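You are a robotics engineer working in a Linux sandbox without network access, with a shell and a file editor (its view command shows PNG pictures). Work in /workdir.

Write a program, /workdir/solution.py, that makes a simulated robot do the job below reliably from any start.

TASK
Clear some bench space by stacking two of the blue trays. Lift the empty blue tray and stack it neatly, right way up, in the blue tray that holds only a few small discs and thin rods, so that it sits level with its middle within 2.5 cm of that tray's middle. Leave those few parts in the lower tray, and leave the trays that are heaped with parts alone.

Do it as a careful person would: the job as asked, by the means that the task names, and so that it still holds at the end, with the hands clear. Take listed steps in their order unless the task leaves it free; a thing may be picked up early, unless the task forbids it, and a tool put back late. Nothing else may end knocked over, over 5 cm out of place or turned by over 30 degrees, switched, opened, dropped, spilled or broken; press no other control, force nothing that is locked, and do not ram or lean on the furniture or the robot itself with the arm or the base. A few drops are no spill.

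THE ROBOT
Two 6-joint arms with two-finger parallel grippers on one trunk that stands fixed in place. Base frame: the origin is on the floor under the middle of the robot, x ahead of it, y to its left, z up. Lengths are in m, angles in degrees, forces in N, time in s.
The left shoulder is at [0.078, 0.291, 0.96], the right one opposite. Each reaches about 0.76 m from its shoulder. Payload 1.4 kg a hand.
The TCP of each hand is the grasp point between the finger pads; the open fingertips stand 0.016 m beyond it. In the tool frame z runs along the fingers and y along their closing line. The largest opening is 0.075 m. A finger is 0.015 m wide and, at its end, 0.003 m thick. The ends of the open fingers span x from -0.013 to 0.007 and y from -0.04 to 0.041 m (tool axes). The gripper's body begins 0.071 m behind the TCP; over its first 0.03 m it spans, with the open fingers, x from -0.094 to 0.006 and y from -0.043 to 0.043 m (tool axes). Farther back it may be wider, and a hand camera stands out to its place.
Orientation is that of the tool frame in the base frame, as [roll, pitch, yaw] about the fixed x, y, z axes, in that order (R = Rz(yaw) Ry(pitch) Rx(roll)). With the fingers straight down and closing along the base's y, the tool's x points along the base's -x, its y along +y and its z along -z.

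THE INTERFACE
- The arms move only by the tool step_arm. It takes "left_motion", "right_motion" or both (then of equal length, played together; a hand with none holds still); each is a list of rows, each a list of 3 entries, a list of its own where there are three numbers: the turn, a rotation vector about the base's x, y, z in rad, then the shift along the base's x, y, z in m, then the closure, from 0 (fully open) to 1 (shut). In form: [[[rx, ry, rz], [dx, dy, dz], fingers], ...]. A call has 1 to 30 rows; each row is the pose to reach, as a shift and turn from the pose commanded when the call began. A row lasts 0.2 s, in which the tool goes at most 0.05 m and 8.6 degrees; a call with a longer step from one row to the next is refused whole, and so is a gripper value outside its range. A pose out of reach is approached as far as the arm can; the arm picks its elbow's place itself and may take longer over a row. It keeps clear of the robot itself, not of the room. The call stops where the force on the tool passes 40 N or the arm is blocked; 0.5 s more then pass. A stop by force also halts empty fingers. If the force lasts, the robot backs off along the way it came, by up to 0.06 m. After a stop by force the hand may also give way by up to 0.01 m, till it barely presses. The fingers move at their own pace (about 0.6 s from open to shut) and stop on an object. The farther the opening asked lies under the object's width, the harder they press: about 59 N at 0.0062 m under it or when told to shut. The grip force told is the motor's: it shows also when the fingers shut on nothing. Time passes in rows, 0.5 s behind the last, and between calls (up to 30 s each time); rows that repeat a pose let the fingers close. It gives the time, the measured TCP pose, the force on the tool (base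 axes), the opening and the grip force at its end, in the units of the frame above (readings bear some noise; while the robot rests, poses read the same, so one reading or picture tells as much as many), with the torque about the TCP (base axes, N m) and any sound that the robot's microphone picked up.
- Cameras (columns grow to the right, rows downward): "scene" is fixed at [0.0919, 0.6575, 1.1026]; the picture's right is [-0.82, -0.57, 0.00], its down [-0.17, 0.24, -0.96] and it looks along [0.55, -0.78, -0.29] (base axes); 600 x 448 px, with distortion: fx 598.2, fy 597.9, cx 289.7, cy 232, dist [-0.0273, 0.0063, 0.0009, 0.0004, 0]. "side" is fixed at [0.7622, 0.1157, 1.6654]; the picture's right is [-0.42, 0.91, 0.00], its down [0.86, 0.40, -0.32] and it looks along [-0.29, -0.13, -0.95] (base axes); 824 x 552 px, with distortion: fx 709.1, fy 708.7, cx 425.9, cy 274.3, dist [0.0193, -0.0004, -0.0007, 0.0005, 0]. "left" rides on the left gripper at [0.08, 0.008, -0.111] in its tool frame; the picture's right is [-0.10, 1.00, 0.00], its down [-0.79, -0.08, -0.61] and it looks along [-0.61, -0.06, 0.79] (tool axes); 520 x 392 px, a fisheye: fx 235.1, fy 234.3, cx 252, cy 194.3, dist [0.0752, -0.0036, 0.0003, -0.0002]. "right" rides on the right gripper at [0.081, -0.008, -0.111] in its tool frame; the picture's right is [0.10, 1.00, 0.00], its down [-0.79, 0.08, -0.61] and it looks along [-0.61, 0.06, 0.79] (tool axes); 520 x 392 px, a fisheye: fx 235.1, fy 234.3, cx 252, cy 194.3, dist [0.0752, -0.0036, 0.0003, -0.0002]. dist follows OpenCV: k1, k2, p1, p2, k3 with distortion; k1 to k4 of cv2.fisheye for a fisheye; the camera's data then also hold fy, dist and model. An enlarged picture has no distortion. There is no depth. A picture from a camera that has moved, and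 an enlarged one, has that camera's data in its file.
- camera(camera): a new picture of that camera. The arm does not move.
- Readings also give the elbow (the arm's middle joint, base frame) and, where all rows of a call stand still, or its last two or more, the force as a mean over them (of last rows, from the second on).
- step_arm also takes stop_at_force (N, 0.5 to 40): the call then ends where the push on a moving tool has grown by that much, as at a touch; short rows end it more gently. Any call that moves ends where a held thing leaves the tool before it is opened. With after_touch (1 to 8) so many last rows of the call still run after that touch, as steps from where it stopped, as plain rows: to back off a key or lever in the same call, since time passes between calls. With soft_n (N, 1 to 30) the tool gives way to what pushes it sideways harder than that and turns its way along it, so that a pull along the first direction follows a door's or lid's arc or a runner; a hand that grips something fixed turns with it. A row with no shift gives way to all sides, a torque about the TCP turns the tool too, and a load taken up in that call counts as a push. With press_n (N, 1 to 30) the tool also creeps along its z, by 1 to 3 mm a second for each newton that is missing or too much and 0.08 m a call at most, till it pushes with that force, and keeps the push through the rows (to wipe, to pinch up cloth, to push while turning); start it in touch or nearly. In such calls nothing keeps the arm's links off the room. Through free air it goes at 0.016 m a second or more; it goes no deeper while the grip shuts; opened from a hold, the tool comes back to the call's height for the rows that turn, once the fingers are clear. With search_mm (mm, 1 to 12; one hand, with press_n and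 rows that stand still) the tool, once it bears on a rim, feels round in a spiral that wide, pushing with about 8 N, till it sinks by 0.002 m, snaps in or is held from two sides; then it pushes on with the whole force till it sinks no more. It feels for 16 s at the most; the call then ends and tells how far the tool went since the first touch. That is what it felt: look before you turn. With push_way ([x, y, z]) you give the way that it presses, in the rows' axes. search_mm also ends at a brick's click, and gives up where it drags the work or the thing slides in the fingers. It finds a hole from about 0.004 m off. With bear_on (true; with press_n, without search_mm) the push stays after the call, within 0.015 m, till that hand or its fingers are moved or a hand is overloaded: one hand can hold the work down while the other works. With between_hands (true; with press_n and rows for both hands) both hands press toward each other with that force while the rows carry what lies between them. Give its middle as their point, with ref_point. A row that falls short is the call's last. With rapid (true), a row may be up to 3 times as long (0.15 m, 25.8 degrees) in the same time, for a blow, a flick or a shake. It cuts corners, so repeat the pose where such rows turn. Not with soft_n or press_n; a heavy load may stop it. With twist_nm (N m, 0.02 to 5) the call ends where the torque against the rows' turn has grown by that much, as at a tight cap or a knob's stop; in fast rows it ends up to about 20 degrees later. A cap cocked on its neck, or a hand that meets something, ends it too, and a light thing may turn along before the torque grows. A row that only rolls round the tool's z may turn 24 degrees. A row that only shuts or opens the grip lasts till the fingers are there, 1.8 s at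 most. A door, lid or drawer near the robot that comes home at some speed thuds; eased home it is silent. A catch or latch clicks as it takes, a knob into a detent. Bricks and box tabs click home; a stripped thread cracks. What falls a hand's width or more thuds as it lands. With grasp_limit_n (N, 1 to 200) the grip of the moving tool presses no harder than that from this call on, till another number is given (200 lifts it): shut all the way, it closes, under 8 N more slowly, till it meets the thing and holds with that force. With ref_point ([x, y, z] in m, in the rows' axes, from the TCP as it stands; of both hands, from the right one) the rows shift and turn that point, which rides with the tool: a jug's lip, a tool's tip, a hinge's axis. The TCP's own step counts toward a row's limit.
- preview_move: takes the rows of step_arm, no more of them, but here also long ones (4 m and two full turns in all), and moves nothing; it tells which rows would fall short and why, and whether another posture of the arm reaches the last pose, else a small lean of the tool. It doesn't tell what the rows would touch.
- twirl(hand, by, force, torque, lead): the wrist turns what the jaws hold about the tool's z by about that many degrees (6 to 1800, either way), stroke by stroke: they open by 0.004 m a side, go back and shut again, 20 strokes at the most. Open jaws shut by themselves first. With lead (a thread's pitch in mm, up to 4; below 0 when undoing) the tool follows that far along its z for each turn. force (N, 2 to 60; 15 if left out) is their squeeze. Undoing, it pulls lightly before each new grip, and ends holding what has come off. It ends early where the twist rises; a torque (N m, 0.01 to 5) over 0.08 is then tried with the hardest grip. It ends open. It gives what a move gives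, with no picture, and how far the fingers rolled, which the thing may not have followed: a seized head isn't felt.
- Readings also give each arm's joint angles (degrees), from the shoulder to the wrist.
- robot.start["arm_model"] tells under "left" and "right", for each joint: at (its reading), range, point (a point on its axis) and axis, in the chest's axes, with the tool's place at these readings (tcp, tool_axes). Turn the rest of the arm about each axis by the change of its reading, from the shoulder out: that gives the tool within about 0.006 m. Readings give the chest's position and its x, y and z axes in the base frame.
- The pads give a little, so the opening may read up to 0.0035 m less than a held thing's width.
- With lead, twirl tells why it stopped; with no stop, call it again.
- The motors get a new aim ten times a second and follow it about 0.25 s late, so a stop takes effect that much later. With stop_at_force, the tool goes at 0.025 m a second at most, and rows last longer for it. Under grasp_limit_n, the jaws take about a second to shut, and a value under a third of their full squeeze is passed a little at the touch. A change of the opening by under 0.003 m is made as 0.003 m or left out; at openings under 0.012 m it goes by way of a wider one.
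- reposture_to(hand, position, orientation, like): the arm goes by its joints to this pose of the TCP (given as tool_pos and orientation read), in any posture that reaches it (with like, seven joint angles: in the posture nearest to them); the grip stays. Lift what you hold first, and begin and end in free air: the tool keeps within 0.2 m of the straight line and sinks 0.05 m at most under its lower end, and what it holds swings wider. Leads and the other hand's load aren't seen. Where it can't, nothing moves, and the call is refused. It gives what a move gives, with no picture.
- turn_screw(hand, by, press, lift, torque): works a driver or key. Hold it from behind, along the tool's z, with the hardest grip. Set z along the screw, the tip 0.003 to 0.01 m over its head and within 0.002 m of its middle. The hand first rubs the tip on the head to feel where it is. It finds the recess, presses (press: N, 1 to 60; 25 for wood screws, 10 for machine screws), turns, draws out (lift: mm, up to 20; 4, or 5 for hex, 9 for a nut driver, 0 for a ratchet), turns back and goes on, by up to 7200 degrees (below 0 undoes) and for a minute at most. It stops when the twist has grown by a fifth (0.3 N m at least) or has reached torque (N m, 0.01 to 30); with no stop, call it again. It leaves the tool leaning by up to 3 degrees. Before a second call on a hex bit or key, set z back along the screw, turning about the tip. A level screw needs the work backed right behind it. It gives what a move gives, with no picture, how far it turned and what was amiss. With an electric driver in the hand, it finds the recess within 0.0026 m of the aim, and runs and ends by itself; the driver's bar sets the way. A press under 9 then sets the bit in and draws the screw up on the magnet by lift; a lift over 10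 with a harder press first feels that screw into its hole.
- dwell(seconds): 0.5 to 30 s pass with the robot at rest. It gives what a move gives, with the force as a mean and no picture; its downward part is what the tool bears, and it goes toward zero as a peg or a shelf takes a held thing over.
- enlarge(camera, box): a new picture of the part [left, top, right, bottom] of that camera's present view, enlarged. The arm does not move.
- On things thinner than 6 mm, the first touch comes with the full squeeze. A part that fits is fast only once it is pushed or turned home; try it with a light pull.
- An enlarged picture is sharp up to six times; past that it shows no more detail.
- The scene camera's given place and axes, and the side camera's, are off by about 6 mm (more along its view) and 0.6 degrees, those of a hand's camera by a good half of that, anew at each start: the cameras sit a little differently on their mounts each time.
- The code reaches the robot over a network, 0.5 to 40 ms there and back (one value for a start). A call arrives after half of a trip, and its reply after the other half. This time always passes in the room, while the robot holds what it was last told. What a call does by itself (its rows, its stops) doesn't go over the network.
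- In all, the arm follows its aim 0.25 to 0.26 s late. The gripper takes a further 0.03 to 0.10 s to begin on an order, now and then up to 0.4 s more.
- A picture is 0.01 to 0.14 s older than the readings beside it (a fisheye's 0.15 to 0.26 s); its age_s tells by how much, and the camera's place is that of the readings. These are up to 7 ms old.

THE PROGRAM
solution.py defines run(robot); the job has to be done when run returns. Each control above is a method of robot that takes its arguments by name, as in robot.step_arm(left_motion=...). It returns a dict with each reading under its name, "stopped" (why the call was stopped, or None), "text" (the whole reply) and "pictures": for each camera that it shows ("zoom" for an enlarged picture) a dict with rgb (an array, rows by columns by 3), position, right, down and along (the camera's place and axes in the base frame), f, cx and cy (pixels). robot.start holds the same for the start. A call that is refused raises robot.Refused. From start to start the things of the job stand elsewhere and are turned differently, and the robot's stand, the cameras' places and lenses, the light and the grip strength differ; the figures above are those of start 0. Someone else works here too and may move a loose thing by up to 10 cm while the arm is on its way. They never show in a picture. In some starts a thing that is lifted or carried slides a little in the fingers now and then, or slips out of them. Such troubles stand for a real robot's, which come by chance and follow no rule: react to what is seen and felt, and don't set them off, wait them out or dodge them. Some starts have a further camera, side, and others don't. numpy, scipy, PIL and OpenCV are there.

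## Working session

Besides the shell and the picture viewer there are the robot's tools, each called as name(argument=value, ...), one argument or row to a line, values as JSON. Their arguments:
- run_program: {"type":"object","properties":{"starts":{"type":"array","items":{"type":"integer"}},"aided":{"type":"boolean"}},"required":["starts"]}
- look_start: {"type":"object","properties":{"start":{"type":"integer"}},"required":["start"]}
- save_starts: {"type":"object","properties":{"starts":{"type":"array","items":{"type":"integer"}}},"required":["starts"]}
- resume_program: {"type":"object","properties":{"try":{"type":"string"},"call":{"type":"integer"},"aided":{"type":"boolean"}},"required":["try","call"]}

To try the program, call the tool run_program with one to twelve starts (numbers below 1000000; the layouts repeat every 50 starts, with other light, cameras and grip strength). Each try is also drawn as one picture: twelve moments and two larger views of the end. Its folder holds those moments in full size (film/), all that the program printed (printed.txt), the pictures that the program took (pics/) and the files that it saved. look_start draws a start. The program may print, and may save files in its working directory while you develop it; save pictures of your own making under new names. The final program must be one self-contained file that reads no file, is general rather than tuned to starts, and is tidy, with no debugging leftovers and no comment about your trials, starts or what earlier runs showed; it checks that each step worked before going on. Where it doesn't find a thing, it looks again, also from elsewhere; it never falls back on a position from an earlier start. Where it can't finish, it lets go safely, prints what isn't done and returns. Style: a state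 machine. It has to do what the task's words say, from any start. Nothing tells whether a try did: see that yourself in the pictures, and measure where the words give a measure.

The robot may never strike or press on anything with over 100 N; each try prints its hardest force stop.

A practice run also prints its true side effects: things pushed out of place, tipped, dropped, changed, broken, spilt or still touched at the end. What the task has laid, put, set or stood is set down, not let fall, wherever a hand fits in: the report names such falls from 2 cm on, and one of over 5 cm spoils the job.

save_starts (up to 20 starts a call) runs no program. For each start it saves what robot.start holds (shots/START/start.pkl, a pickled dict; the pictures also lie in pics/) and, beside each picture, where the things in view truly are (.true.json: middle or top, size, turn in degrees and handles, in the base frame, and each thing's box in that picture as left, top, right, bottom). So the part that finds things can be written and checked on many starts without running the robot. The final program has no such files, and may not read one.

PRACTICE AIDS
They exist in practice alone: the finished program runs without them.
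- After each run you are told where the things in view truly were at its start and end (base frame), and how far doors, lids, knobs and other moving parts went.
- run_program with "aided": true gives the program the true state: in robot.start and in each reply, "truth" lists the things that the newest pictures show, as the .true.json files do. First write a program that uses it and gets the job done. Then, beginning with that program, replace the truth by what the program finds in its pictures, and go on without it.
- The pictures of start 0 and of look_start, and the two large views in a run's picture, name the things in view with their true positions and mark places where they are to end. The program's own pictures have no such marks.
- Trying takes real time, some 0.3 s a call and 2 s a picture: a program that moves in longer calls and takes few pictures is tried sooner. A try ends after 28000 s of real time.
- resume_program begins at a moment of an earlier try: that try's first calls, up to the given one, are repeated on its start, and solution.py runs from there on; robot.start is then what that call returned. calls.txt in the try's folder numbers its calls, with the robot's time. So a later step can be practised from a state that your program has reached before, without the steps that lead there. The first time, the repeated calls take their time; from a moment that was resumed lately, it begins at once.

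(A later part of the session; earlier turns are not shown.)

```bash
cd /workdir; cat src/f_job.py
```

```text
# ----------------------------------------------------------------------------- state machine

# Postures, the same for either arm, from which its camera sees the bench past the fingers.
LOOKOUTS = np.radians([(-5, -22, 92, 70, 82, -40), (-44, -11, 114, 72, 32, 93), (40, -25, 100, 72, 128, -15)])


class State(Enum):
    SURVEY = auto()
    CHOOSE = auto()
    APPROACH = auto()
    GRASP = auto()
    LIFT = auto()
    CARRY = auto()
    ALIGN = auto()
    INSERT = auto()
    SET_ASIDE = auto()
    RELEASE = auto()
    GIVE_UP = auto()
    END = auto()


MOST_VISITS = {State.SURVEY: 16, State.GRASP: 9, State.CARRY: 24, State.ALIGN: 24, State.INSERT: 8}


class Job:
    """Each state is a method that acts, checks the result and returns the next state."""

    def __init__(self, robot):
        self.rig = Rig(robot)
        self.trays = Trays(self.rig)
        self.visits = Counter()
        self.lookout = 0
        self.plan = None
        self.arm = None
        self.grip = None
        self.aside = None
        self.corner = None

    def run(self):
        state = State.SURVEY
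        while state is not State.END:
            self.visits[state] += 1
            if self.visits[state] > MOST_VISITS.get(state, np.inf):
                state = State.GIVE_UP
            state = getattr(self, state.name.lower())()

    @property
    def holding(self):
        return self.arm is not None and self.arm.opening == 0 and self.arm.width > FLANGE_WIDTH

    @property
    def has_slid(self):
        return sizes(gap(self.plan.grip, self.grip))[1] > MOST_SWING

    def survey(self):
        """With both hands up and clear, find the trays and see whether they are stacked."""
        trays = self.trays
        posture = LOOKOUTS[self.lookout % len(LOOKOUTS)]
        for arm in self.rig.arms.values():
            if not arm.is_at(posture):
                arm.travel(posture, GRIP_OPENING)
        if not ((trays.spare is not None and trays.track(trays.spare)) or trays.identify()):
            self.lookout += 1
            return State.SURVEY
        if is_nested(trays.spare, trays.kit):
            print("Done: the empty tray sits level in the tray with the few parts.")
            return State.END
        return State.CHOOSE

    def choose(self):
        """Choose the hand and the grip."""
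        for plan in all_plans(self.rig.arms.values(), self.trays.spare, self.trays.kit):
            route = plan.arm.route(plan.arm.posture_for(shifted(plan.tools[0], OVER_HOVER * UP)))
            if plan.arm.can_follow(route[::-3][::-1] + plan.tools):
                self.plan, self.arm, self.grip = plan, plan.arm, plan.grip
                return State.APPROACH
        return State.GIVE_UP

    def approach(self):
        """Bring the hand over the wall that it is to pinch."""
        hover = backed_off(self.trays.spare @ self.grip, HOVER)
        posture = self.arm.posture_for(shifted(hover, OVER_HOVER * UP))
        arrived = self.arm.travel(posture, GRIP_OPENING) and self.arm.move(hover)
        return State.GRASP if arrived and self._still_there() else self._withdraw()

    def grasp(self):
        """Put the fingers round the wall step by step, see that they are, and shut them."""
        if not all(self._close_in(*step) for step in GRASP_STEPS):
            return self._withdraw()
        self.arm.set_opening(0.0)
        self.aside = self.trays.spare if self.plan.waystation is None else self.plan.waystation
        return State.LIFT if WALL_WIDTH[0] < self.arm.width < WALL_WIDTH[1] else State.RELEASE

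    def lift(self):
        """Raise the tray, level, till all of it is at carrying height. If it slides, take it anew."""
        for _ in range(3):
            spare = self.trays.spare
            self.arm.move(level_pose(*spare[:2, 3], yaw_of(spare), RIM_Z + CARRY_HEIGHT) @ self.grip, SLOW, 2)
            if not self._watch() or (self.has_slid and self.visits[State.SET_ASIDE] < 2):
                break
            if place(self.trays.spare, RIM_POINTS)[:, 2].min() > RIM_Z + CARRY_HEIGHT - 0.012:
                return State.CARRY if self.plan.waystation is None else State.SET_ASIDE
        return State.SET_ASIDE

    def carry(self):
        """Carry the tray one leg of the way to over the kit tray."""
        spare, kit = self.trays.spare, self.trays.kit
        turn = self._turn_within_reach()
        if turn is None:
            return State.SET_ASIDE
        length = np.linalg.norm((kit - spare)[:2, 3])
        legs = int(max(length / 0.2, abs(turn) / 0.8)) + 1
        rows = int(max(length / 0.02, abs(turn) / 0.06) / legs) + 1
        tools = [tray @ self.grip for tray in carry_poses(spare, kit, turn, np.arange(1, rows + 1) / rows / legs)]
        if self.arm.follow(tools):
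            self.arm.move(tools[-1], SLOW)
        if not self._watch():
            return State.SET_ASIDE
        return State.ALIGN if self._over_kit() else State.CARRY

    def align(self):
        """Hold the tray just over the kit tray's rim, leaning down to a corner away from the hand."""
        away = np.abs(self.grip[:2, 3]).argmax()
        self.corner = np.full(2, (-1.0) ** self.visits[State.INSERT])
        self.corner[away] = -np.sign(self.grip[away, 3])
        self.arm.move(self._entering(*ENTRY_START) @ self.grip, SLOW, 3)
        if not self._watch():
            return State.SET_ASIDE
        if not self._over_kit():
            return State.LIFT
        length, angle = sizes(gap(self._entering(*ENTRY_START), self.trays.spare))
        return State.INSERT if length < 0.005 and angle < 1.5 else State.ALIGN

    def insert(self):
        """Dip the low corner in, slide it up to the kit tray's walls, and let the rest down."""
        for step in ENTRY_STEPS:
            if not self.arm.move(self._entering(*step) @ self.grip, SLOW / 3, 3, 0.0015):
                break
        if not self._watch():
            return State.SET_ASIDE
        return State.RELEASE if is_nested(self.trays.spare, self.trays.kit) else State.ALIGN

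    def set_aside(self):
        """Set the tray down where it was taken from, or at its waystation, to take it anew.

        The hand comes down turned as it gripped, so a tray that has swung in it is laid level again.
        """
        held = self.arm.pose @ inverse(self.grip)
        offset = gap(held, self.aside)
        if np.linalg.norm(offset[:2]) > 0.02 or abs(offset[5]) > 0.1:
            for tray in (held, self.aside):
                if self.holding:
                    self.arm.move(raised(tray, CARRY_HEIGHT) @ self.grip, SLOW)
                    self.trays.spare = self.arm.pose @ inverse(self.grip)
        if self.holding:
            self.arm.move(self.aside @ pose(self.plan.grip[:3, :3], self.grip[:3, 3]), SLOW, 3)
            self.trays.spare = self.aside
        return State.RELEASE

    def release(self):
        """Let the tray's support take its weight, then open the fingers as they draw back."""
        arm = self.arm
        arm.unload()
        parts = np.minimum(np.arange(1, 8) / 5, 1)
        arm.follow([backed_off(arm.pose, 0.008 * part) for part in parts],
                   list(arm.width + (GRIP_OPENING - arm.width) * parts))
        return self._withdraw()

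    def give_up(self):
        if self.holding:
            self.set_aside()
            self.release()
        print("Not done: the empty tray could not be seen to sit level in the tray with the few parts.")
        return State.END

    def _close_in(self, short, opening):
        """One step of a grasp. Tells whether the hand was seen to get there, with the trays in place."""
        for _ in range(3):
            target = backed_off(self.trays.spare @ self.grip, short)
            if not (self.arm.move(target, SLOW, 3, opening=opening) and self._still_there()):
                break
            length, angle = sizes(gap(self.arm.pose, backed_off(self.trays.spare @ self.grip, short)))
            if length < 0.004 + short / 4 and angle < 3:
                return True
        return False

    def _withdraw(self):
        """Draw the open fingers back along themselves, then up."""
        start = self.arm.pose
        for distance in (0.015, 0.03, 0.06):
            self.arm.move(backed_off(start, distance), SLOW)
        self.arm.move(shifted(self.arm.pose, OVER_HOVER * UP))
        return State.SURVEY

    def _still_there(self):
        """Look at the trays. Tells whether both stand where they stood."""
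        before = self.trays.spare, self.trays.kit
        if not self.trays.track(self.trays.spare):
            return False
        steps = [sizes(gap(old, new)) for old, new in zip(before, (self.trays.spare, self.trays.kit))]
        return all(length < 0.012 and angle < 5 for length, angle in steps)

    def _watch(self):
        """Look at the trays and measure how the held one lies in the hand. Tells whether it is still held."""
        expected = self.arm.pose @ inverse(self.grip)
        if not self.holding or not self.trays.track(expected, self.arm.pose[:3, 3]):
            self.trays.spare = expected
            return False
        self.grip = inverse(self.trays.spare) @ self.arm.pose
        return self.holding

    def _turn_within_reach(self):
        spare, goal = self.trays.spare, seat(self.trays.kit)
        turns = turns_onto(spare, goal)
        rooms = room_along(self.arm, [[tray @ self.grip for tray in delivery(spare, goal, turn)] for turn in turns])
        best = 0 if rooms[0] > min(rooms[1], LEAST_ROOM) else 1
        return turns[best] if rooms[best] > 0 else None

    def _over_kit(self):
        offset = gap(twin(self.trays.kit, self.trays.spare), self.trays.spare)
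        return np.linalg.norm(offset[:2]) < 0.035 and abs(offset[5]) < 0.15

    def _entering(self, lean, press, depth):
        return entering(twin(self.trays.kit, self.trays.spare), self.corner, lean, press, depth)


def run(robot):
    Job(robot).run()
```

```bash
cd /workdir; cat src/a_geom.py src/b_vision.py
```

```text
"""Stack the empty blue tray in the blue tray that holds a few small parts.

The trays are found by fitting the outline of their rim to the pictures of all cameras at once.
One hand pinches a wall of the empty tray, with the fingers leaning under its flange, while the
other hand serves as a further camera. A state machine (class Job) checks every step and repeats
it, or an earlier one, when a tray has moved or slipped.

Poses are 4 x 4 matrices in the base frame. A tray's frame lies in the middle of its rim, with x
across, y along and z up.
"""
import itertools
from collections import Counter, namedtuple
from copy import copy
from enum import Enum, auto

import cv2
import numpy as np
from scipy.linalg import block_diag
from scipy.spatial import ConvexHull
from scipy.spatial.transform import Rotation

BENCH_Z = 0.75
TRAY_HALF = np.array([0.1075, 0.1425])
TRAY_HEIGHT = 0.036
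TRAY_CORNER = 0.024
TRAY_FLANGE = 0.009
TRAY_LIP = 0.004
TRAY_FOOT_INSET = 0.020
NESTED_HEIGHT = 0.028
RIM_Z = BENCH_Z + TRAY_HEIGHT

HANDS = ("left", "right")
FULL_OPENING = 0.075
FINGERTIP = 0.016
UP = np.array([0.0, 0.0, 1.0])


# ---------------------------------------------------------------------------------- geometry

def rot(vector):
    return Rotation.from_rotvec(vector).as_matrix()


def rotvec(matrix):
    return Rotation.from_matrix(matrix).as_rotvec()


def pose(axes=None, origin=(0.0, 0.0, 0.0)):
    frame = np.eye(4)
    if axes is not None:
        frame[:3, :3] = axes
    frame[:3, 3] = origin
    return frame


def inverse(frame):
    return pose(frame[:3, :3].T, -frame[:3, :3].T @ frame[:3, 3])


def place(frame, points):
    return points @ frame[:3, :3].T + frame[:3, 3]


def unit(vectors):
    return vectors / np.maximum(np.linalg.norm(vectors, axis=-1, keepdims=True), 1e-9)


def gap(start, end):
    """Shift and turn (base axes) that lead from one pose to another."""
    return np.r_[end[:3, 3] - start[:3, 3], rotvec(end[:3, :3] @ start[:3, :3].T)]


def nudged(frame, step):
    return pose(rot(step[3:]) @ frame[:3, :3], frame[:3, 3] + step[:3])


def shifted(frame, shift):
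    return pose(frame[:3, :3], frame[:3, 3] + shift)


def sizes(step):
    """Length (m) and angle (degrees) of a shift and turn."""
    return np.linalg.norm(step[:3]), np.degrees(np.linalg.norm(step[3:]))


def yaw_of(frame):
    return np.arctan2(frame[1, 0] - frame[0, 1], frame[0, 0] + frame[1, 1])


def tilt_of(frame):
    return np.degrees(np.arccos(np.clip(frame[2, 2], -1, 1)))


def level_pose(x, y, yaw, z=RIM_Z):
    return pose(rot(UP * yaw), (x, y, z))


def half_turned(frame):
    return frame @ pose(rot(UP * np.pi))


def twin(frame, like):
    """Of a tray's two equal poses, the one that is turned most like another pose."""
    return frame if frame[:3, 0] @ like[:3, 0] >= 0 else half_turned(frame)


def box_corners(xs, ys, zs):
    return np.array(list(itertools.product(xs, ys, zs)), float)


class Solid:
    """A convex body that can hide points from a camera."""

    def __init__(self, corners):
        self.corners = corners
        self.planes = np.unique(ConvexHull(corners).equations.round(5), axis=0)

    def hides(self, frame, eye, points, margin=0.0):
        back = inverse(frame)
        eye, points = place(back, eye), place(back, points)
        outside = self.planes[:, :3] @ eye + self.planes[:, 3] - margin
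        rate = (points - eye) @ self.planes[:, :3].T
        crossing = -outside / np.where(np.abs(rate) < 1e-9, 1e-9, rate)
        enter = np.where(rate < 0, crossing, 0.0).max(axis=1)
        leave = np.where(rate >= 0, crossing, 1.0).min(axis=1)
        return np.maximum(enter, 0.0) < np.minimum(leave, 1.0)


def tray_outline(spacing):
    """Points round the rim's outer edge and their outward normals."""
    points, normals = [], []
    core = TRAY_HALF - TRAY_CORNER
    centres = [core * signs for signs in ((1, 1), (-1, 1), (-1, -1), (1, -1))]
    for k, centre in enumerate(centres):
        count = max(2, round(TRAY_CORNER * np.pi / 2 / spacing))
        for angle in (k + (np.arange(count) + 0.5) / count) * np.pi / 2:
            normals.append(np.array([np.cos(angle), np.sin(angle)]))
            points.append(centre + TRAY_CORNER * normals[-1])
        side = centres[(k + 1) % 4] - centre
        count = max(1, round(np.linalg.norm(side) / spacing))
        for share in (np.arange(count) + 0.5) / count:
            normals.append(unit(np.array([side[1], -side[0]])))
            points.append(centre + share * side + TRAY_CORNER * normals[-1])
    zeros = np.zeros((len(points), 1))
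    return np.hstack([points, zeros]), np.hstack([normals, zeros])


def tray_solid(*rings):
    """The hull of some rings of the tray, each given by its inset and its depth under the rim."""
    points, normals = tray_outline(0.02)
    return Solid(np.vstack([points - inset * normals - depth * UP for inset, depth in rings]))


RIM_POINTS, RIM_NORMALS = tray_outline(0.007)
TRAY_BRIM = tray_solid((0.0, 0.0), (0.0, TRAY_LIP))
TRAY_BODY = tray_solid((TRAY_FLANGE - 0.002, 0.0), (TRAY_FOOT_INSET, TRAY_HEIGHT))

FINGER = Solid(np.vstack([box_corners((-0.013, 0.007), (0.0, 0.004), [FINGERTIP]),
                          box_corners((-0.094, 0.007), (0.0, 0.006), [-0.071]),
                          box_corners((-0.045, 0.007), (0.0, 0.030), [-0.058, -0.071])]))
PALM = Solid(box_corners((-0.094, 0.012), (-0.052, 0.052), (-0.105, -0.062)))
WRIST = Solid(box_corners((-0.080, -0.008), (-0.036, 0.036), (-0.20, -0.10)))
CAMERA_STALK = Solid(box_corners((0.0, 0.1), (-0.015, 0.015), (-0.125, -0.095)))
LINK = Solid(box_corners((-0.04, 0.04), (-0.04, 0.04), (-0.04, 0.04)))


def hand_solids(opening):
    """The solids of a hand, each with its pose in the tool frame."""
    finger = pose(origin=(0, opening / 2, 0))
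    fingers = [(FINGER, np.diag([1.0, side, 1.0, 1.0]) @ finger) for side in (1.0, -1.0)]
    return fingers + [(solid, np.eye(4)) for solid in (PALM, WRIST, CAMERA_STALK)]


# ------------------------------------------------------------------------------------ vision

def weight(shift, turn_degrees):
    """The inverse covariance of a pose, from the standard deviations of its shift and turn."""
    return np.diag(np.r_[np.ones(3) * shift, np.radians(np.ones(3) * turn_degrees)] ** -2.0)


FIXED_CAMERA = weight(0.005, 0.5)
HAND_CAMERA = weight(0.006, 3.5)
CALIBRATED = weight(0.0005, 0.05)
ON_BENCH = weight((0.1, 0.1, 0.001), (0.1, 0.1, 30))
STILL_THERE = weight((0.01, 0.01, 0.001), (0.1, 0.1, 4))
LOOSE = weight(0.04, 12)

NARROW = (0.008, 0.006, 0.004, 0.003)
WIDE = (0.03, 0.025, 0.018, 0.012) + NARROW
SHADE = 0.35
ON_EDGE = 2.5


class Guess:
    """A pose that a fit may change: what is expected of it, how firmly, and its present value."""

    def __init__(self, expected, firmness, start=None):
        self.expected = expected
        self.firmness = firmness
        self.pose = expected if start is None else start
        self.certainty = firmness

    def learnt(self):
        """A new guess that expects what the last fit found."""
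        return Guess(self.pose, np.linalg.inv(np.linalg.inv(self.certainty) + np.linalg.inv(CALIBRATED)))


def tray_blue(rgb):
    """About 1 on the lit faces of a blue tray, even overexposed ones, and about 0 elsewhere."""
    red, green, blue = cv2.split(rgb)
    plain = 4.0 * blue - 1.4 * red - 2.8 * green
    clipped = np.clip((blue - 215) / 25, 0, 1) * (7.0 * (blue - red) - 70)
    measure = np.clip(np.maximum(plain, clipped), 0, blue)
    strong = measure[(measure > 70) & (blue > 1.6 * red)]
    return measure / np.float32(np.percentile(strong, 70) if strong.size > 200 else 220)


def sample(image, pixels):
    pixels = pixels.astype(np.float32)
    return cv2.remap(image, pixels[..., 0], pixels[..., 1], cv2.INTER_LINEAR, borderMode=cv2.BORDER_REPLICATE)


class View:
    """One picture. Its camera rides on a mount (a hand or a stand) whose true pose is a Guess."""

    def __init__(self, name, picture, mount_reading, mount, blockers):
        self.name = name
        self.picture = picture
        self.mount_reading = mount_reading
        self.mount = mount
        self.blockers = blockers
        axes = np.column_stack([picture["right"], picture["down"], picture["along"]])
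        self.on_mount = inverse(mount_reading) @ pose(Rotation.from_matrix(axes).as_matrix(), picture["position"])
        self.rgb = cv2.GaussianBlur(picture["rgb"].astype(np.float32), (0, 0), 0.7)
        self.blue = tray_blue(self.rgb)
        light = self.rgb[..., 1] + self.rgb[..., 2]
        on_trays = light[self.blue > 0.8]
        self.light = light / np.float32(np.percentile(on_trays, 70) if on_trays.size else 400)

    @property
    def pose(self):
        return self.mount.pose @ self.on_mount

    def project(self, points):
        """Pixels of points in the base frame, and which of them lie in the picture."""
        lens = self.picture
        local = place(inverse(self.pose), points)
        radial = np.maximum(np.hypot(local[:, 0], local[:, 1]), 1e-9)
        angle = np.arctan2(radial, local[:, 2])
        dist = np.r_[lens.get("dist", []), np.zeros(5)]
        if lens.get("model") == "fisheye":
            seen = angle < 1.05
            bent = angle * np.polyval(np.r_[dist[3::-1], 1.0], angle ** 2)
            flat = local[:, :2] * (bent / radial)[:, None]
        else:
            seen = angle < 0.9
            x, y = (local[:, :2] / np.where(seen, local[:, 2], 1.0)[:, None]).T
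            r2 = x * x + y * y
            scale = 1 + r2 * (dist[0] + r2 * (dist[1] + r2 * dist[4]))
            flat = np.c_[x * scale + 2 * dist[2] * x * y + dist[3] * (r2 + 2 * x * x),
                         y * scale + 2 * dist[3] * x * y + dist[2] * (r2 + 2 * y * y)]
        pixels = flat * (lens["f"], lens.get("fy", lens["f"])) + (lens["cx"], lens["cy"])
        height, width = self.blue.shape
        return pixels, seen & (pixels > 3).all(axis=1) & (pixels < (width - 4, height - 4)).all(axis=1)

    def behind_own_hand(self, points):
        """Which points the camera's own hand hides. That hand truly is where the camera is."""
        hidden = np.zeros(len(points), bool)
        error = self.mount.pose @ inverse(self.mount_reading)
        for hand, solid, frame in self.blockers:
            if hand == self.name and solid not in (CAMERA_STALK, LINK):
                hidden |= solid.hides(error @ frame, self.pose[:3, 3], points, 0.002)
        return hidden

    def maybe_hidden(self, points):
        hidden = self.behind_own_hand(points)
        for hand, solid, frame in self.blockers:
            if hand != self.name:
                hidden |= solid.hides(frame, self.pose[:3, 3], points, 0.008)
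        return hidden


class RimEdges:
    """Where a view shows the edge of a tray's rim, within some reach (m) of the tray's pose.

    Against the room the edge is the end of the bright blue. On a side that faces the camera it is
    the step from the lit flange to the shaded wall under it. Under another tray both are fainter.
    """

    def __init__(self, view, tray, others, reach):
        self.view = view
        self.local, self.misses, self.expected = np.zeros((0, 3)), np.zeros(0), 0
        local, outward, walled, shaded = self._visible(tray, others)
        if len(local):
            doubtful = view.maybe_hidden(place(tray, local))
            rows = self._search(tray, local, outward, walled, shaded, np.where(doubtful, NARROW[-1], reach))
            self.expected = (~doubtful).sum() + (doubtful[rows] & (np.abs(self.misses) < ON_EDGE)).sum()

    def _visible(self, tray, others):
        """The rim's points that can show an edge, their normals, and what kind of edge that is."""
        eye = self.view.pose[:3, 3]
        sight = unit(place(inverse(tray), eye) - RIM_POINTS)
        facing = (sight * RIM_NORMALS).sum(axis=1)
        walled = TRAY_HEIGHT * facing - TRAY_FOOT_INSET * sight[:, 2] > 0.008
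        points = place(tray, RIM_POINTS)
        keep = self.view.project(points)[1] & ~self.view.behind_own_hand(points) & (sight[:, 2] > 0.05)
        shaded = np.zeros(len(points), bool)
        for other in others:
            beside = place(inverse(other), points)
            above = beside[:, 2] > -0.002
            shaded |= (beside[:, 2] < -0.01) & (outline_distance(beside) < 0.06)
            keep &= (above & walled) | ~TRAY_BRIM.hides(other, eye, eye + 3 * (points - eye), 0.003)
            keep &= above | ~TRAY_BODY.hides(other, eye, points, 0.003)
        down_the_lip = np.where(facing > 0, np.where(shaded, 1.0, 0.55), 0.15)
        local = RIM_POINTS - np.outer(down_the_lip * TRAY_LIP, UP)
        return local[keep], RIM_NORMALS[keep], walled[keep], shaded[keep]

    def _search(self, tray, local, outward, walled, shaded, reach):
        """Look across the rim for its edge. Tells at which of the points one was found."""
        view = self.view
        points = place(tray, local)
        pixels = view.project(points)[0]
        along = unit(view.project(place(tray, local + 0.001 * np.cross(UP, outward)))[0] - pixels)
        across = np.c_[-along[:, 1], along[:, 0]]
        scale = view.picture["f"] / np.linalg.norm(points - view.pose[:3, 3], axis=1)
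        pitch = np.maximum(0.5, np.where(walled, 0.0007, 0.0004) * scale)
        window = np.maximum(reach * scale / pitch, 5)[:, None]
        ticks = np.arange(-int(window.max()) - 8, int(window.max()) + 9)
        line = pixels[:, None] + (pitch[:, None] * ticks)[..., None] * across[:, None]
        blue, light = (cv2.GaussianBlur(sum(sample(image, line + k * along[:, None]) for k in (-2, 0, 2)) / 3,
                                        (13, 1), 1.6) / np.where(shaded, SHADE, 1)[:, None]
                       for image in (view.blue, view.light))
        profile = np.where(walled[:, None], light, blue)
        drop = np.roll(profile, 3, axis=1) - np.roll(profile, -3, axis=1)
        usable = ((drop >= np.roll(drop, 1, axis=1)) & (drop > np.roll(drop, -1, axis=1)) & (drop > 0.14)
                  & (np.abs(ticks) <= window) & (np.roll(blue, 5, axis=1) > 0.55))
        merit = np.where(usable, drop * (1 - 0.6 * (ticks / window) ** 2), 0)
        rows = np.flatnonzero(merit.max(axis=1) > 0)
        best = merit[rows].argmax(axis=1)
        before, at, after = (drop[rows, best + k] for k in (-1, 0, 1))
        offsets = pitch[rows] * (ticks[best] + 0.5 * (before - after) / np.minimum(before - 2 * at + after, -1e-6))
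        self.local, self.across = local[rows], across[rows]
        self.pixels = pixels[rows] + offsets[:, None] * self.across
        self.noise = np.hypot(0.5, np.where(walled, 0.0009, 0.0006) * scale)[rows]
        self.misses = offsets / self.noise
        return rows

    def misses_at(self, points):
        """How far the edges lie outside these points of the rim, in units of their noise."""
        return ((self.pixels - self.view.project(points)[0]) * self.across).sum(axis=1) / self.noise


def fit(views, trays, reaches):
    """Move the trays and the cameras' mounts (Guesses) till the rims lie on the pictures' edges."""
    guesses = list(trays) + [view.mount for view in views]
    for reach in reaches:
        matches = [(t, len(trays) + v, RimEdges(view, tray.pose, [o.pose for o in trays if o is not tray], reach))
                   for v, view in enumerate(views) for t, tray in enumerate(trays)]
        for _ in range(3):
            normal = block_diag(*(guess.firmness for guess in guesses))
            pull = normal @ np.concatenate([gap(guess.pose, guess.expected) for guess in guesses])
            for t, v, edges in matches:
                if not len(edges.local):
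                    continue
                points = place(guesses[t].pose, edges.local)
                misses = edges.misses_at(points)
                slope = np.column_stack([misses - edges.misses_at(points + 1e-4 * axis) for axis in np.eye(3)]) / 1e-4
                jacobian = np.zeros((len(points), len(pull)))
                for index, sign in ((t, 1), (v, -1)):
                    lever = points - guesses[index].pose[:3, 3]
                    jacobian[:, 6 * index:6 * index + 6] = sign * np.c_[slope, np.cross(lever, slope)]
                trust = 0.15 / (1 + (misses / max(ON_EDGE, 600 * reach)) ** 2) ** 2
                normal += jacobian.T @ (trust[:, None] * jacobian)
                pull += jacobian.T @ (trust * misses)
            for k, step in enumerate(np.linalg.solve(normal, pull).reshape(-1, 6)):
                guesses[k].pose = nudged(guesses[k].pose, step)
                guesses[k].certainty = normal[6 * k:6 * k + 6, 6 * k:6 * k + 6]


def support(views, trays):
    """For each view and tray (a pose): how many rim points lie on an edge, and how many should."""
    counts = np.zeros((len(views), len(trays), 2))
    for (v, view), (t, tray) in itertools.product(enumerate(views), enumerate(trays)):
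        edges = RimEdges(view, tray, [other for k, other in enumerate(trays) if k != t], NARROW[-1])
        counts[v, t] = (np.abs(edges.misses) < ON_EDGE).sum(), edges.expected
    return counts


def share(counts):
    """The part of the expected rim points that were found; few expected points count for little."""
    found, expected = counts.reshape(-1, 2).sum(axis=0)
    return found / max(expected, 30)


def outline_distance(local):
    """Distance of points in a tray's plane from the rim's outer edge, below 0 inside it."""
    past = np.abs(local[..., :2]) - (TRAY_HALF - TRAY_CORNER)
    return np.linalg.norm(np.maximum(past, 0), axis=-1) + np.minimum(past.max(axis=-1), 0) - TRAY_CORNER


def plane_grid(xs, ys, z):
    grid = np.dstack(np.meshgrid(xs, ys, indexing="ij"))
    return np.dstack([grid, np.full(grid.shape[:2], z)])


def rim_template(yaw, cell):
    """A mask that counts for blue just inside a rim's outline and against blue just outside it."""
    ticks = cell * np.arange(-int(0.2 / cell), int(0.2 / cell) + 1)
    distance = outline_distance(plane_grid(ticks, ticks, 0.0) @ rot(UP * yaw))
    inside, outside = (distance < 0) & (distance > -0.022), (distance > 0) & (distance < 0.018)
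    return (inside / inside.sum() - outside / outside.sum()).astype(np.float32) / 2


def tray_candidates(view, height=RIM_Z, cell=0.006):
    """Rough poses of whatever looks like a level tray within the arms' range."""
    grid = plane_grid(np.arange(0.0, 1.1, cell), np.arange(-0.7, 0.7, cell), height)
    points = grid.reshape(-1, 3)
    pixels, seen = view.project(points)
    blue = sample(view.blue, pixels.reshape(*grid.shape[:2], 2)).ravel()
    doubtful = seen & (blue < 0.6)
    seen[doubtful] = ~view.maybe_hidden(points[doubtful])
    evidence = (seen * np.clip(4 * (blue - 0.55), -1, 1)).reshape(grid.shape[:2]).astype(np.float32)
    yaws = np.radians(np.arange(0, 180, 6))
    scores = np.stack([cv2.filter2D(evidence, -1, rim_template(yaw, cell), borderType=cv2.BORDER_CONSTANT)
                       for yaw in yaws])
    scores[:, np.linalg.norm(grid[..., :2], axis=2) > 0.95] = 0
    found = []
    while len(found) < 4 and scores.max() > 0.22:
        k, i, j = np.unravel_index(scores.argmax(), scores.shape)
        found.append(level_pose(*grid[i, j, :2], yaws[k], height))
        scores[:, np.linalg.norm(grid - grid[i, j], axis=2) < 0.15] = 0
    return found


def floor_cover(views, tray):
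    """The part of a tray's floor that lies under parts, or None if too little of it shows."""
    cell = 0.002
    half = TRAY_HALF - TRAY_FOOT_INSET - 0.008
    grid = plane_grid(np.arange(-half[0], half[0], cell), np.arange(-half[1], half[1], cell), 0.005 - TRAY_HEIGHT)
    points = place(tray, grid.reshape(-1, 3))
    covered = shown = 0
    for view in views:
        if share(support([view], [tray])) < 0.85:
            continue
        eye = place(inverse(tray), view.pose[:3, 3])
        at_rim = grid + (eye - grid) * grid[..., 2:] / (grid[..., 2:] - eye[2])
        pixels, seen = view.project(points)
        seen = (seen & ~view.maybe_hidden(points)).reshape(grid.shape[:2]) & (outline_distance(at_rim) < -TRAY_FLANGE)
        pixels = pixels.reshape(*grid.shape[:2], 2)
        seen = cv2.erode((seen & (sample(view.light, pixels) > 0.5)).astype(np.uint8), np.ones((9, 9))) > 0
        speck = cv2.morphologyEx(sample(view.rgb, pixels)[..., 0], cv2.MORPH_TOPHAT, np.ones((15, 15))) > 32
        covered += (seen & (speck | (sample(view.blue, pixels) < 0.3))).sum()
        shown += seen.sum()
    return covered / shown if shown > 0.4 * len(points) else None
```

```bash
cd /workdir; cat src/c_arm.py src/d_trays.py src/e_plan.py
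```

```text
# -------------------------------------------------------------------------------------- arms

ROW_SHIFT = 0.03
ROW_TURN = 6.0
MAX_ROWS = 30
SLOW = 0.012


def tool_pose(readings, hand):
    axes = Rotation.from_euler("xyz", readings[hand + "_orientation"], degrees=True).as_matrix()
    return pose(axes, readings[hand + "_tool_pos"])


def straight_line(start, end, row_shift=ROW_SHIFT, row_turn=ROW_TURN):
    """Poses, a row apart, from just after one pose to another."""
    step = gap(start, end)
    length, angle = sizes(step)
    count = int(max(length / row_shift, angle / row_turn)) + 1
    return [nudged(start, step * (k + 1) / count) for k in range(count)]


class Kinematics:
    """An arm's joints, from the model in robot.start. Angles are in radians."""

    def __init__(self, start, hand):
        model = start["arm_model"][hand]
        chest = pose(np.array(start["chest axes"], float).T, start["chest position"])
        self.hand = hand
        self.moving = [k for k, (low, high) in enumerate(model["range"]) if high > low]
        self.zero = np.radians(model["at"])[self.moving]
        self.low, self.high = np.radians(model["range"])[self.moving].T
        self.points = place(chest, np.array(model["point"])[self.moving])
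        self.axes = unit(np.array(model["axis"])[self.moving] @ chest[:3, :3].T)
        self.tool = chest @ pose(Rotation.from_matrix(np.array(model["tool_axes"]).T).as_matrix(), model["tcp"])
        self.length = np.linalg.norm(np.diff(self.points[1:4], axis=0), axis=1).sum()

    def angles(self, readings):
        return np.radians(readings[self.hand + "_joint angles"])[self.moving]

    def forward(self, angles):
        """Tool poses, and each joint's place and axis, for rows of joint angles."""
        frames = np.tile(np.eye(4), (len(angles), 1, 1))
        points, axes = [], []
        for k, (point, axis) in enumerate(zip(self.points, self.axes)):
            points.append(frames[:, :3, :3] @ point + frames[:, :3, 3])
            axes.append(frames[:, :3, :3] @ axis)
            joint = np.tile(np.eye(4), (len(angles), 1, 1))
            joint[:, :3, :3] = rot(np.outer(angles[:, k] - self.zero[k], axis))
            joint[:, :3, 3] = point - joint[:, :3, :3] @ point
            frames = frames @ joint
        return frames @ self.tool, np.stack(points, axis=1), np.stack(axes, axis=1)

    def solve(self, tools):
        """Joint angles for tool poses, and the room left: degrees to a joint's end or mm to full stretch."""
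        angles = np.tile(np.radians([0.0, 30.0, 80.0, 45.0, 90.0, 0.0]), (len(tools), 1))
        low, high = np.r_[self.low[:2], 0.35, self.low[3:5], -4], np.r_[self.high[:5], 4]
        for _ in range(25):
            frames, points, axes = self.forward(angles)
            turn = rotvec(tools[:, :3, :3] @ frames[:, :3, :3].transpose(0, 2, 1))
            miss = np.c_[tools[:, :3, 3] - frames[:, :3, 3], 0.2 * turn]
            slope = np.dstack([np.cross(axes, frames[:, None, :3, 3] - points), 0.2 * axes])
            step = np.linalg.solve(slope @ slope.transpose(0, 2, 1) + 2e-4 * np.eye(6), slope @ miss[..., None])[..., 0]
            angles = np.clip(angles + step / np.maximum(1, 2 * np.abs(step).max(axis=1))[:, None], low, high)
        slack = 1000 * (self.length - np.linalg.norm(points[:, 3] - points[:, 1], axis=1))
        room = np.minimum(np.degrees(np.minimum(angles - self.low, self.high - angles)).min(axis=1), slack)
        return angles, room - 1000 * np.linalg.norm(miss, axis=1)

    def blockers(self, readings):
        """The solids of this arm, each with its pose."""
        tool = tool_pose(readings, self.hand)
        parts = [(solid, tool @ frame) for solid, frame in hand_solids(readings[self.hand + "_gripper_width"])]
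        joints = self.forward(self.angles(readings)[None])[1][0]
        for a, b in zip(joints[:4], joints[1:5]):
            turn = Rotation.align_vectors([b - a], [UP])[0].as_matrix()
            count = int(np.linalg.norm(b - a) / 0.06) + 2
            parts += [(LINK, pose(turn, centre)) for centre in np.linspace(a, b, count)]
        return [(self.hand, solid, frame) for solid, frame in parts]


class Arm:
    """One arm. Its methods take true poses; error is how far the hand truly lies from its reading."""

    def __init__(self, rig, hand):
        self.rig = rig
        self.hand = hand
        self.joints = Kinematics(rig.readings, hand)
        self.error = np.zeros(6)
        self.command = self.reading
        self.opening = self.width

    @property
    def width(self):
        return self.rig.readings[self.hand + "_gripper_width"]

    @property
    def reading(self):
        return tool_pose(self.rig.readings, self.hand)

    @property
    def pose(self):
        return nudged(self.reading, self.error)

    def _rows(self, steps, openings):
        closures = np.clip(1 - np.array(openings) / FULL_OPENING, 0, 1)
        return {self.hand + "_motion": [[step[3:].tolist(), step[:3].tolist(), float(closure)]
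                                        for step, closure in zip(steps, closures)]}

    def follow(self, poses, openings=None):
        """Go through poses a row apart. Tells whether the arm got through without a stop.

        Rows count from the last command, so the arm keeps its present sag under them.
        """
        openings = [self.opening] * len(poses) if openings is None else openings
        while poses:
            lead = straight_line(self.pose, poses[0], 1.5 * ROW_SHIFT, 1.3 * ROW_TURN)[:-1]
            poses, openings = lead + poses, [self.opening] * len(lead) + openings
            steps = [gap(self.pose, frame) for frame in poses[:MAX_ROWS]]
            try:
                self.rig.readings = self.rig.robot.step_arm(**self._rows(steps, openings))
            except self.rig.robot.Refused:
                return False
            self.opening = openings[len(steps) - 1]
            if self.rig.readings["stopped"]:
                self.command = self.reading
                return False
            self.command = nudged(self.command, steps[-1])
            poses, openings = poses[MAX_ROWS:], openings[MAX_ROWS:]
        return True

    def move(self, target, row_shift=ROW_SHIFT, tries=1, tolerance=0.002, opening=None):
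        """Go straight to a pose, then make up for sag and friction till it is reached."""
        for _ in range(tries):
            poses = straight_line(self.pose, target, row_shift, ROW_TURN * row_shift / ROW_SHIFT)
            if not self.follow(poses, [self.opening if opening is None else opening] * len(poses)):
                return False
            length, angle = sizes(gap(self.pose, target))
            if length < tolerance and angle < 250 * tolerance:
                break
        return True

    def unload(self):
        """Command the pose that the hand already has, so that it no longer bears or pushes anything."""
        return self.move(nudged(self.pose, gap(self.command, self.reading)), SLOW)

    def posture_for(self, target):
        return self.joints.solve(nudged(target, -self.error)[None])[0][0]

    def route(self, posture):
        """Poses, a row apart, that lead to a posture (joint angles) with all joints moving evenly."""
        start = self.joints.angles(self.rig.readings)
        fine = self.joints.forward(np.linspace(start, posture, 41))[0]
        length, angle = np.max([sizes(gap(a, b)) for a, b in zip(fine, fine[1:])], axis=0)
        count = int(40 * max(length / ROW_SHIFT, angle / ROW_TURN)) + 1
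        frames = self.joints.forward(np.linspace(start, posture, count + 1)[1:])[0]
        return [nudged(frame, self.error) for frame in frames]

    def travel(self, posture, opening):
        """Go to a posture through free air."""
        poses = self.route(posture)
        return self.follow(poses, [opening] * len(poses))

    def is_at(self, posture):
        return np.abs(self.joints.angles(self.rig.readings) - posture).max() < 0.1

    def set_opening(self, opening):
        return self.follow([self.pose] * 4, [opening] * 4)

    def can_follow(self, poses):
        """Ask the robot whether the arm gets through these poses clear of the robot itself."""
        rows = self._rows([gap(self.pose, frame) for frame in poses], [self.opening] * len(poses))
        try:
            return "fall short" not in self.rig.robot.preview_move(**rows)["text"]
        except self.rig.robot.Refused:
            return False


class Rig:
    """The robot with its latest readings, its arms and what is known of its cameras' mounts."""

    def __init__(self, robot):
        self.robot = robot
        self.readings = robot.start
        self.arms = {hand: Arm(self, hand) for hand in HANDS}
        self.cameras = list(robot.start["pictures"])
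        self.mounts = {}

    def take_views(self):
        self.readings = self.robot.dwell(seconds=0.5)
        blockers = [part for arm in self.arms.values() for part in arm.joints.blockers(self.readings)]
        views = []
        for name in self.cameras:
            picture = self.robot.camera(camera=name)["pictures"][name]
            reading = self.arms[name].reading if name in HANDS else pose(origin=picture["position"])
            views.append(View(name, picture, reading, self._expected_mount(name, reading), blockers))
        return views

    def _calibrated(self, name, reading):
        """Whether a camera has stood still since its mount's true pose was learnt."""
        length, angle = sizes(gap(self.mounts[name][0], reading)) if name in self.mounts else (1, 1)
        return length < 0.0005 and angle < 0.2

    def _expected_mount(self, name, reading):
        if self._calibrated(name, reading):
            return copy(self.mounts[name][1])
        return Guess(reading, HAND_CAMERA, self.arms[name].pose) if name in HANDS else Guess(reading, FIXED_CAMERA)

    def learn_mounts(self, views):
        for view in views:
            if not self._calibrated(view.name, view.mount_reading):
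                self.mounts[view.name] = view.mount_reading, view.mount.learnt()
            if view.name in HANDS:
                self.arms[view.name].error = gap(view.mount_reading, view.mount.pose)


# ------------------------------------------------------------------------------------- trays

SURE = 0.85
LIKELY = 0.6
EMPTY_COVER = 0.012
HEAPED_COVER = 0.25
AIMS = sorted(np.radians(list(itertools.product((0, 3.5, -3.5, 7, -7), repeat=2))), key=np.linalg.norm)

Sighting = namedtuple("Sighting", "shares poses mounts")


def sighting(views, trays, reaches):
    """Fit some trays (Guesses) to the views, and leave the views as they were."""
    before = [view.mount for view in views]
    for view in views:
        view.mount = copy(view.mount)
    fit(views, trays, reaches)
    poses = [tray.pose for tray in trays]
    counts = support(views, poses)
    found = Sighting([share(counts[:, t]) for t in range(len(trays))], poses, [view.mount for view in views])
    adopt(views, before)
    return found


def adopt(views, mounts):
    for view, mount in zip(views, mounts):
        view.mount = mount


def aimed_mount(view, trays):
    """The mount with which a view agrees best with some trays (poses), from all plausible turns."""
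    start, axes = view.mount, view.pose[:3, :2]
    most, best = -1, start
    for aim in AIMS:
        if most > SURE or np.linalg.norm(aim) > 2.5 * start.firmness[3, 3] ** -0.5:
            break
        view.mount = Guess(start.expected, start.firmness, nudged(start.pose, np.r_[0, 0, 0, axes @ aim]))
        guesses = [Guess(tray, STILL_THERE) for tray in trays]
        fit([view], guesses, WIDE)
        part = share(support([view], [guess.pose for guess in guesses]))
        if part > most + 0.03:
            most, best = part, view.mount
    view.mount = start
    return best


def standing_trays(views):
    """The poses of the trays that stand on the bench. The views are brought to agree on them."""
    seen = [(sighting([view], [Guess(rough, ON_BENCH)], WIDE), view)
            for view in views for rough in tray_candidates(view)]
    trays = []
    for found, view in sorted(seen, key=lambda item: (-round(item[0].shares[0], 1), item[1].name in HANDS)):
        tray = found.poses[0]
        if found.shares[0] > LIKELY and all(sizes(gap(tray, other))[0] > 1.6 * TRAY_HALF[0] for other in trays):
            trays.append(tray)
    if not trays:
        return []
    adopt(views, [aimed_mount(view, trays) for view in views])
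    found = sighting(views, [Guess(tray, ON_BENCH) for tray in trays], WIDE)
    adopt(views, found.mounts)
    return [tray for tray, part in zip(found.poses, found.shares) if part > LIKELY]


def candidates_near(views, tray, heights):
    for height, view in itertools.product(heights, views):
        yield from (rough for rough in tray_candidates(view, height) if sizes(gap(rough, tray))[0] < 0.2)


def collide(spare, kit):
    """Whether the spare tray's rim would pass through the kit tray or the bench."""
    rim = place(inverse(kit) @ spare, RIM_POINTS)
    return rim[:, 2].min() < -TRAY_HEIGHT or ((outline_distance(rim) < -0.004) & (rim[:, 2] < 0.006)).any()


class Trays:
    """Where the empty tray (spare) and the tray with a few parts (kit) were last seen."""

    def __init__(self, rig):
        self.rig = rig
        self.spare = self.kit = None

    def identify(self):
        """Find the trays on the bench and tell them apart by what lies in them."""
        views = self.rig.take_views()
        covers = [(floor_cover(views, tray), tray) for tray in standing_trays(views)]
        covers = [(cover, tray) for cover, tray in covers if cover is not None]
        empty = [tray for cover, tray in covers if cover < EMPTY_COVER]
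        few = [tray for cover, tray in covers if EMPTY_COVER <= cover < HEAPED_COVER]
        if len(empty) != 1 or len(few) != 1:
            return False
        self._accept(views, empty[0], few[0])
        return True

    def track(self, expected, pivot=None):
        """Look at both trays again, and search for one that is not where it was expected.

        A pivot is the point at which the spare tray is held, and about which it may have swung.
        """
        views = self.rig.take_views()
        best = self._reaimed(views, self._best(views, [(expected, self.kit, reaches) for reaches in (NARROW, WIDE)]))
        if min(best.shares) < SURE:
            best = self._reaimed(views, self._best(views, self._elsewhere(views, expected, pivot, best), best))
        if min(best.shares) < LIKELY:
            return False
        adopt(views, best.mounts)
        self._accept(views, twin(best.poses[0], expected), twin(best.poses[1], self.kit))
        return True

    def _accept(self, views, spare, kit):
        self.spare, self.kit = spare, kit
        self.rig.learn_mounts([view for view in views if share(support([view], [spare, kit])) > LIKELY])

    def _reaimed(self, views, best):
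        """The better of a sighting and its repeat with the hands' cameras aimed anew."""
        before = [view.mount for view in views]
        adopt(views, [aimed_mount(view, best.poses) if view.name in HANDS else view.mount for view in views])
        best = self._best(views, [(*best.poses, NARROW)], best)
        adopt(views, before)
        return best

    @staticmethod
    def _best(views, seeds, best=None):
        for spare, kit, reaches in seeds:
            level = level_pose(*kit[:2, 3], yaw_of(kit))
            found = sighting(views, [Guess(spare, LOOSE), Guess(level, STILL_THERE)], reaches)
            if collide(*found.poses):
                found = found._replace(shares=[0.0, 0.0])
            if best is None or sum(found.shares) > sum(best.shares) + 0.03:
                best = found
            if min(best.shares) > SURE:
                break
        return best

    def _elsewhere(self, views, expected, pivot, best):
        """Seeds for a tray that has swung in the hand, fallen or been moved."""
        spare, kit = (tray if part > LIKELY else old
                      for tray, part, old in zip(best.poses, best.shares, (expected, self.kit)))
        if best.shares[1] < SURE:
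            yield from ((spare, rough, WIDE) for rough in candidates_near(views, kit, [RIM_Z]))
        if best.shares[0] < SURE and pivot is not None:
            for angle, axis in itertools.product((0.25, -0.25, 0.5, -0.5, 0.75, -0.75), expected[:3, :2].T):
                yield pose(rot(angle * axis), pivot) @ shifted(expected, -pivot), kit, WIDE
        elif best.shares[0] < SURE:
            yield from ((rough, kit, WIDE) for rough in candidates_near(views, spare, RIM_Z + np.array([0, 0.025])))


# ---------------------------------------------------------------------------------- planning

GRIP_LEAN = np.radians(32)
GRIP_DEPTH = 0.021
WALL_WIDTH = (0.006, 0.016)
FLANGE_WIDTH = 0.002
MOST_SWING = 9.0
GRIP_OPENING = 0.033
HOVER = 0.08
OVER_HOVER = 0.05
CARRY_HEIGHT = 0.075
LEAST_ROOM = 10
AMPLE_ROOM = 35

# The steps of a grasp: how far the tool is still short of the grip, and its opening.
GRASP_STEPS = [(0.04, GRIP_OPENING), (0.008, GRIP_OPENING), (0.0, 0.02)]

# The steps of setting one tray into the other: lean, press and depth, as in entering().
ENTRY_START = (1.0, -0.007, -0.012)
ENTRY_STEPS = [(1.0, -0.007, 0.008), (1.0, 0.003, 0.008), (0.6, 0.003, 0.008), (0.3, 0.003, 0.008),
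               (0.0, 0.002, 0.010)]
ENTRY_LEAN = np.radians([3.0, 4.0, 0.0])
FOOT = np.r_[TRAY_HALF - 0.012, -TRAY_HEIGHT]

# A waystation is a place on the bench to which the tray goes first, or None.
Plan = namedtuple("Plan", "arm grip tools waystation")


def wall_grip(side, offset, pitch, flip):
    """The tool's pose in a tray's frame when it pinches a wall, leaning under the flange."""
    outward = rot(UP * side * np.pi / 2)[:, 0]
    ahead = -np.sin(GRIP_LEAN) * outward - np.cos(GRIP_LEAN) * UP
    closing = np.cos(GRIP_LEAN) * outward - np.sin(GRIP_LEAN) * UP
    axes = np.column_stack([np.cross(flip * closing, ahead), flip * closing, ahead]) @ rot([0, -np.radians(pitch), 0])
    edge = (TRAY_HALF[side % 2] - TRAY_FLANGE) * outward + offset * np.cross(UP, outward)
    return pose(axes, edge + TRAY_FLANGE / 2 * closing + GRIP_DEPTH * ahead - FINGERTIP * axes[:, 2])


def backed_off(tool, distance):
    return shifted(tool, -distance * tool[:3, 2])


def raised(tray, height):
    """A tray lifted straight up till its lowest point is so high over the bench."""
    return shifted(tray, UP * (RIM_Z + height - place(tray, RIM_POINTS)[:, 2].min()))


def seat(kit):
    return shifted(kit, UP * NESTED_HEIGHT)


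def turns_onto(tray, goal):
    """The two turns about the vertical that line a tray up with a goal, the smaller first."""
    turn = (yaw_of(goal) - yaw_of(tray) + np.pi / 2) % np.pi - np.pi / 2
    return turn, turn - np.copysign(np.pi, turn)


def carry_poses(tray, goal, turn, shares):
    """Level poses at some shares of the way to over a goal. The turn is done before the end."""
    return [level_pose(*(tray[:2, 3] + part * (goal - tray)[:2, 3]), yaw_of(tray) + turn * min(1, part / 0.8),
                       RIM_Z + CARRY_HEIGHT) for part in shares]


def delivery(tray, goal, turn):
    """Some poses of a tray from carrying height to a goal."""
    poses = carry_poses(tray, goal, turn, np.linspace(0, 1, 6))
    return poses + [pose(poses[-1][:3, :3], goal[:3, 3])]


def entering(kit, corner, lean, press, depth):
    """The spare tray's pose with one corner of its foot at some depth in the kit tray.

    The tray leans down to that corner (signs of x and y) by a share of ENTRY_LEAN, and the corner
    is shifted by press towards the two walls that meet there.
    """
    foot = FOOT * (*corner, 1)
    axes = rot(lean * ENTRY_LEAN * (-corner[1], corner[0], 0))
    return kit @ pose(axes, (*(foot[:2] + press * corner), -depth)) @ pose(origin=-foot)


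def is_nested(spare, kit):
    """Whether all four corners of the spare tray's foot are inside the kit tray."""
    corners = place(inverse(twin(kit, spare)) @ spare, FOOT * box_corners((-1, 1), (-1, 1), [1]))
    middle = corners.mean(axis=0)
    return corners[:, 2].max() < 0 and middle[2] < -0.003 and np.linalg.norm(middle[:2]) < 0.012


def room_along(arm, paths):
    """For each path (tool poses), the least room that the arm has on it."""
    paths = np.array(paths)
    angles, room = arm.joints.solve(paths.reshape(-1, 4, 4))
    jumps = np.abs(np.diff(angles.reshape(len(paths), -1, 6), axis=1)).max(axis=(1, 2)) > 1.5
    return np.where(jumps, -np.inf, room.reshape(len(paths), -1).min(axis=1))


def finger_clearance(spare, grip, kit):
    """How far the open finger outside the spare tray's wall stays from the kit tray."""
    outer = np.sign(grip[:2, 1] @ grip[:2, 3])
    finger = np.vstack([np.linspace(a, b, 12) for a in FINGER.corners[:4] for b in FINGER.corners])
    points = np.vstack([finger + (0, opening / 2, -short) for short, opening in GRASP_STEPS]) * (1, outer, 1)
    local = place(inverse(kit) @ spare @ grip, points)
    return np.maximum(outline_distance(local), local[:, 2]).min()


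def ranked_plans(arms, spare, kit, waystation=None):
    """The ways to bring the spare tray into the kit tray, or to a waystation, the safest first."""
    goal = seat(kit) if waystation is None else waystation
    turns = turns_onto(spare, goal)[:2 if waystation is None else 1]
    choices = []
    for side, offset, pitch, flip in itertools.product(range(4), (0, -0.02, 0.02), (-15, 0, 15, 30), (1, -1)):
        grip = wall_grip(side, offset, pitch, flip)
        clearance = finger_clearance(spare, grip, kit)
        if clearance < -0.002:
            continue
        pick = [backed_off(spare @ grip, HOVER), spare @ grip]
        for turn in turns:
            tools = pick + [tray @ grip for tray in delivery(spare, goal, turn)]
            cost = (8 * (side % 2) + 600 * abs(offset) + pitch ** 2 / 100 + 4 * abs(turn)
                    + 1500 * max(0, 0.01 - clearance))
            choices.append((cost, grip, tools + [backed_off(tools[-1], HOVER)]))
    plans = []
    for arm in arms if choices else ():
        for (cost, grip, tools), room in zip(choices, room_along(arm, [tools for _, _, tools in choices])):
            if room > LEAST_ROOM:
                plans.append((cost - min(room, AMPLE_ROOM), Plan(arm, grip, tools, waystation)))
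    return [plan for _, plan in sorted(plans, key=lambda item: item[0])]


def waystations(spare, kit):
    """Places close to the spare tray, on its line to the kit tray and clear of that, the nearest first."""
    way = unit((kit - spare)[:2, 3])
    moves = itertools.product((0, 0.04, -0.04, 0.08, 0.12), (0, 0.3, -0.3, 0.6, -0.6))
    for shift, turn in sorted(moves, key=lambda move: np.hypot(move[0], 0.2 * move[1]))[1:]:
        station = level_pose(*(spare[:2, 3] + shift * way), yaw_of(spare) + turn)
        if outline_distance(place(inverse(kit) @ station, RIM_POINTS)).min() > 0.025:
            yield station


def all_plans(arms, spare, kit):
    """The best plans for one grip, then those for a waystation from which one grip will do."""
    yield from ranked_plans(arms, spare, kit)[:12]
    for station in waystations(spare, kit):
        if len(ranked_plans(arms, station, kit)) > 2:
            yield from ranked_plans(arms, spare, kit, station)[:4]
```

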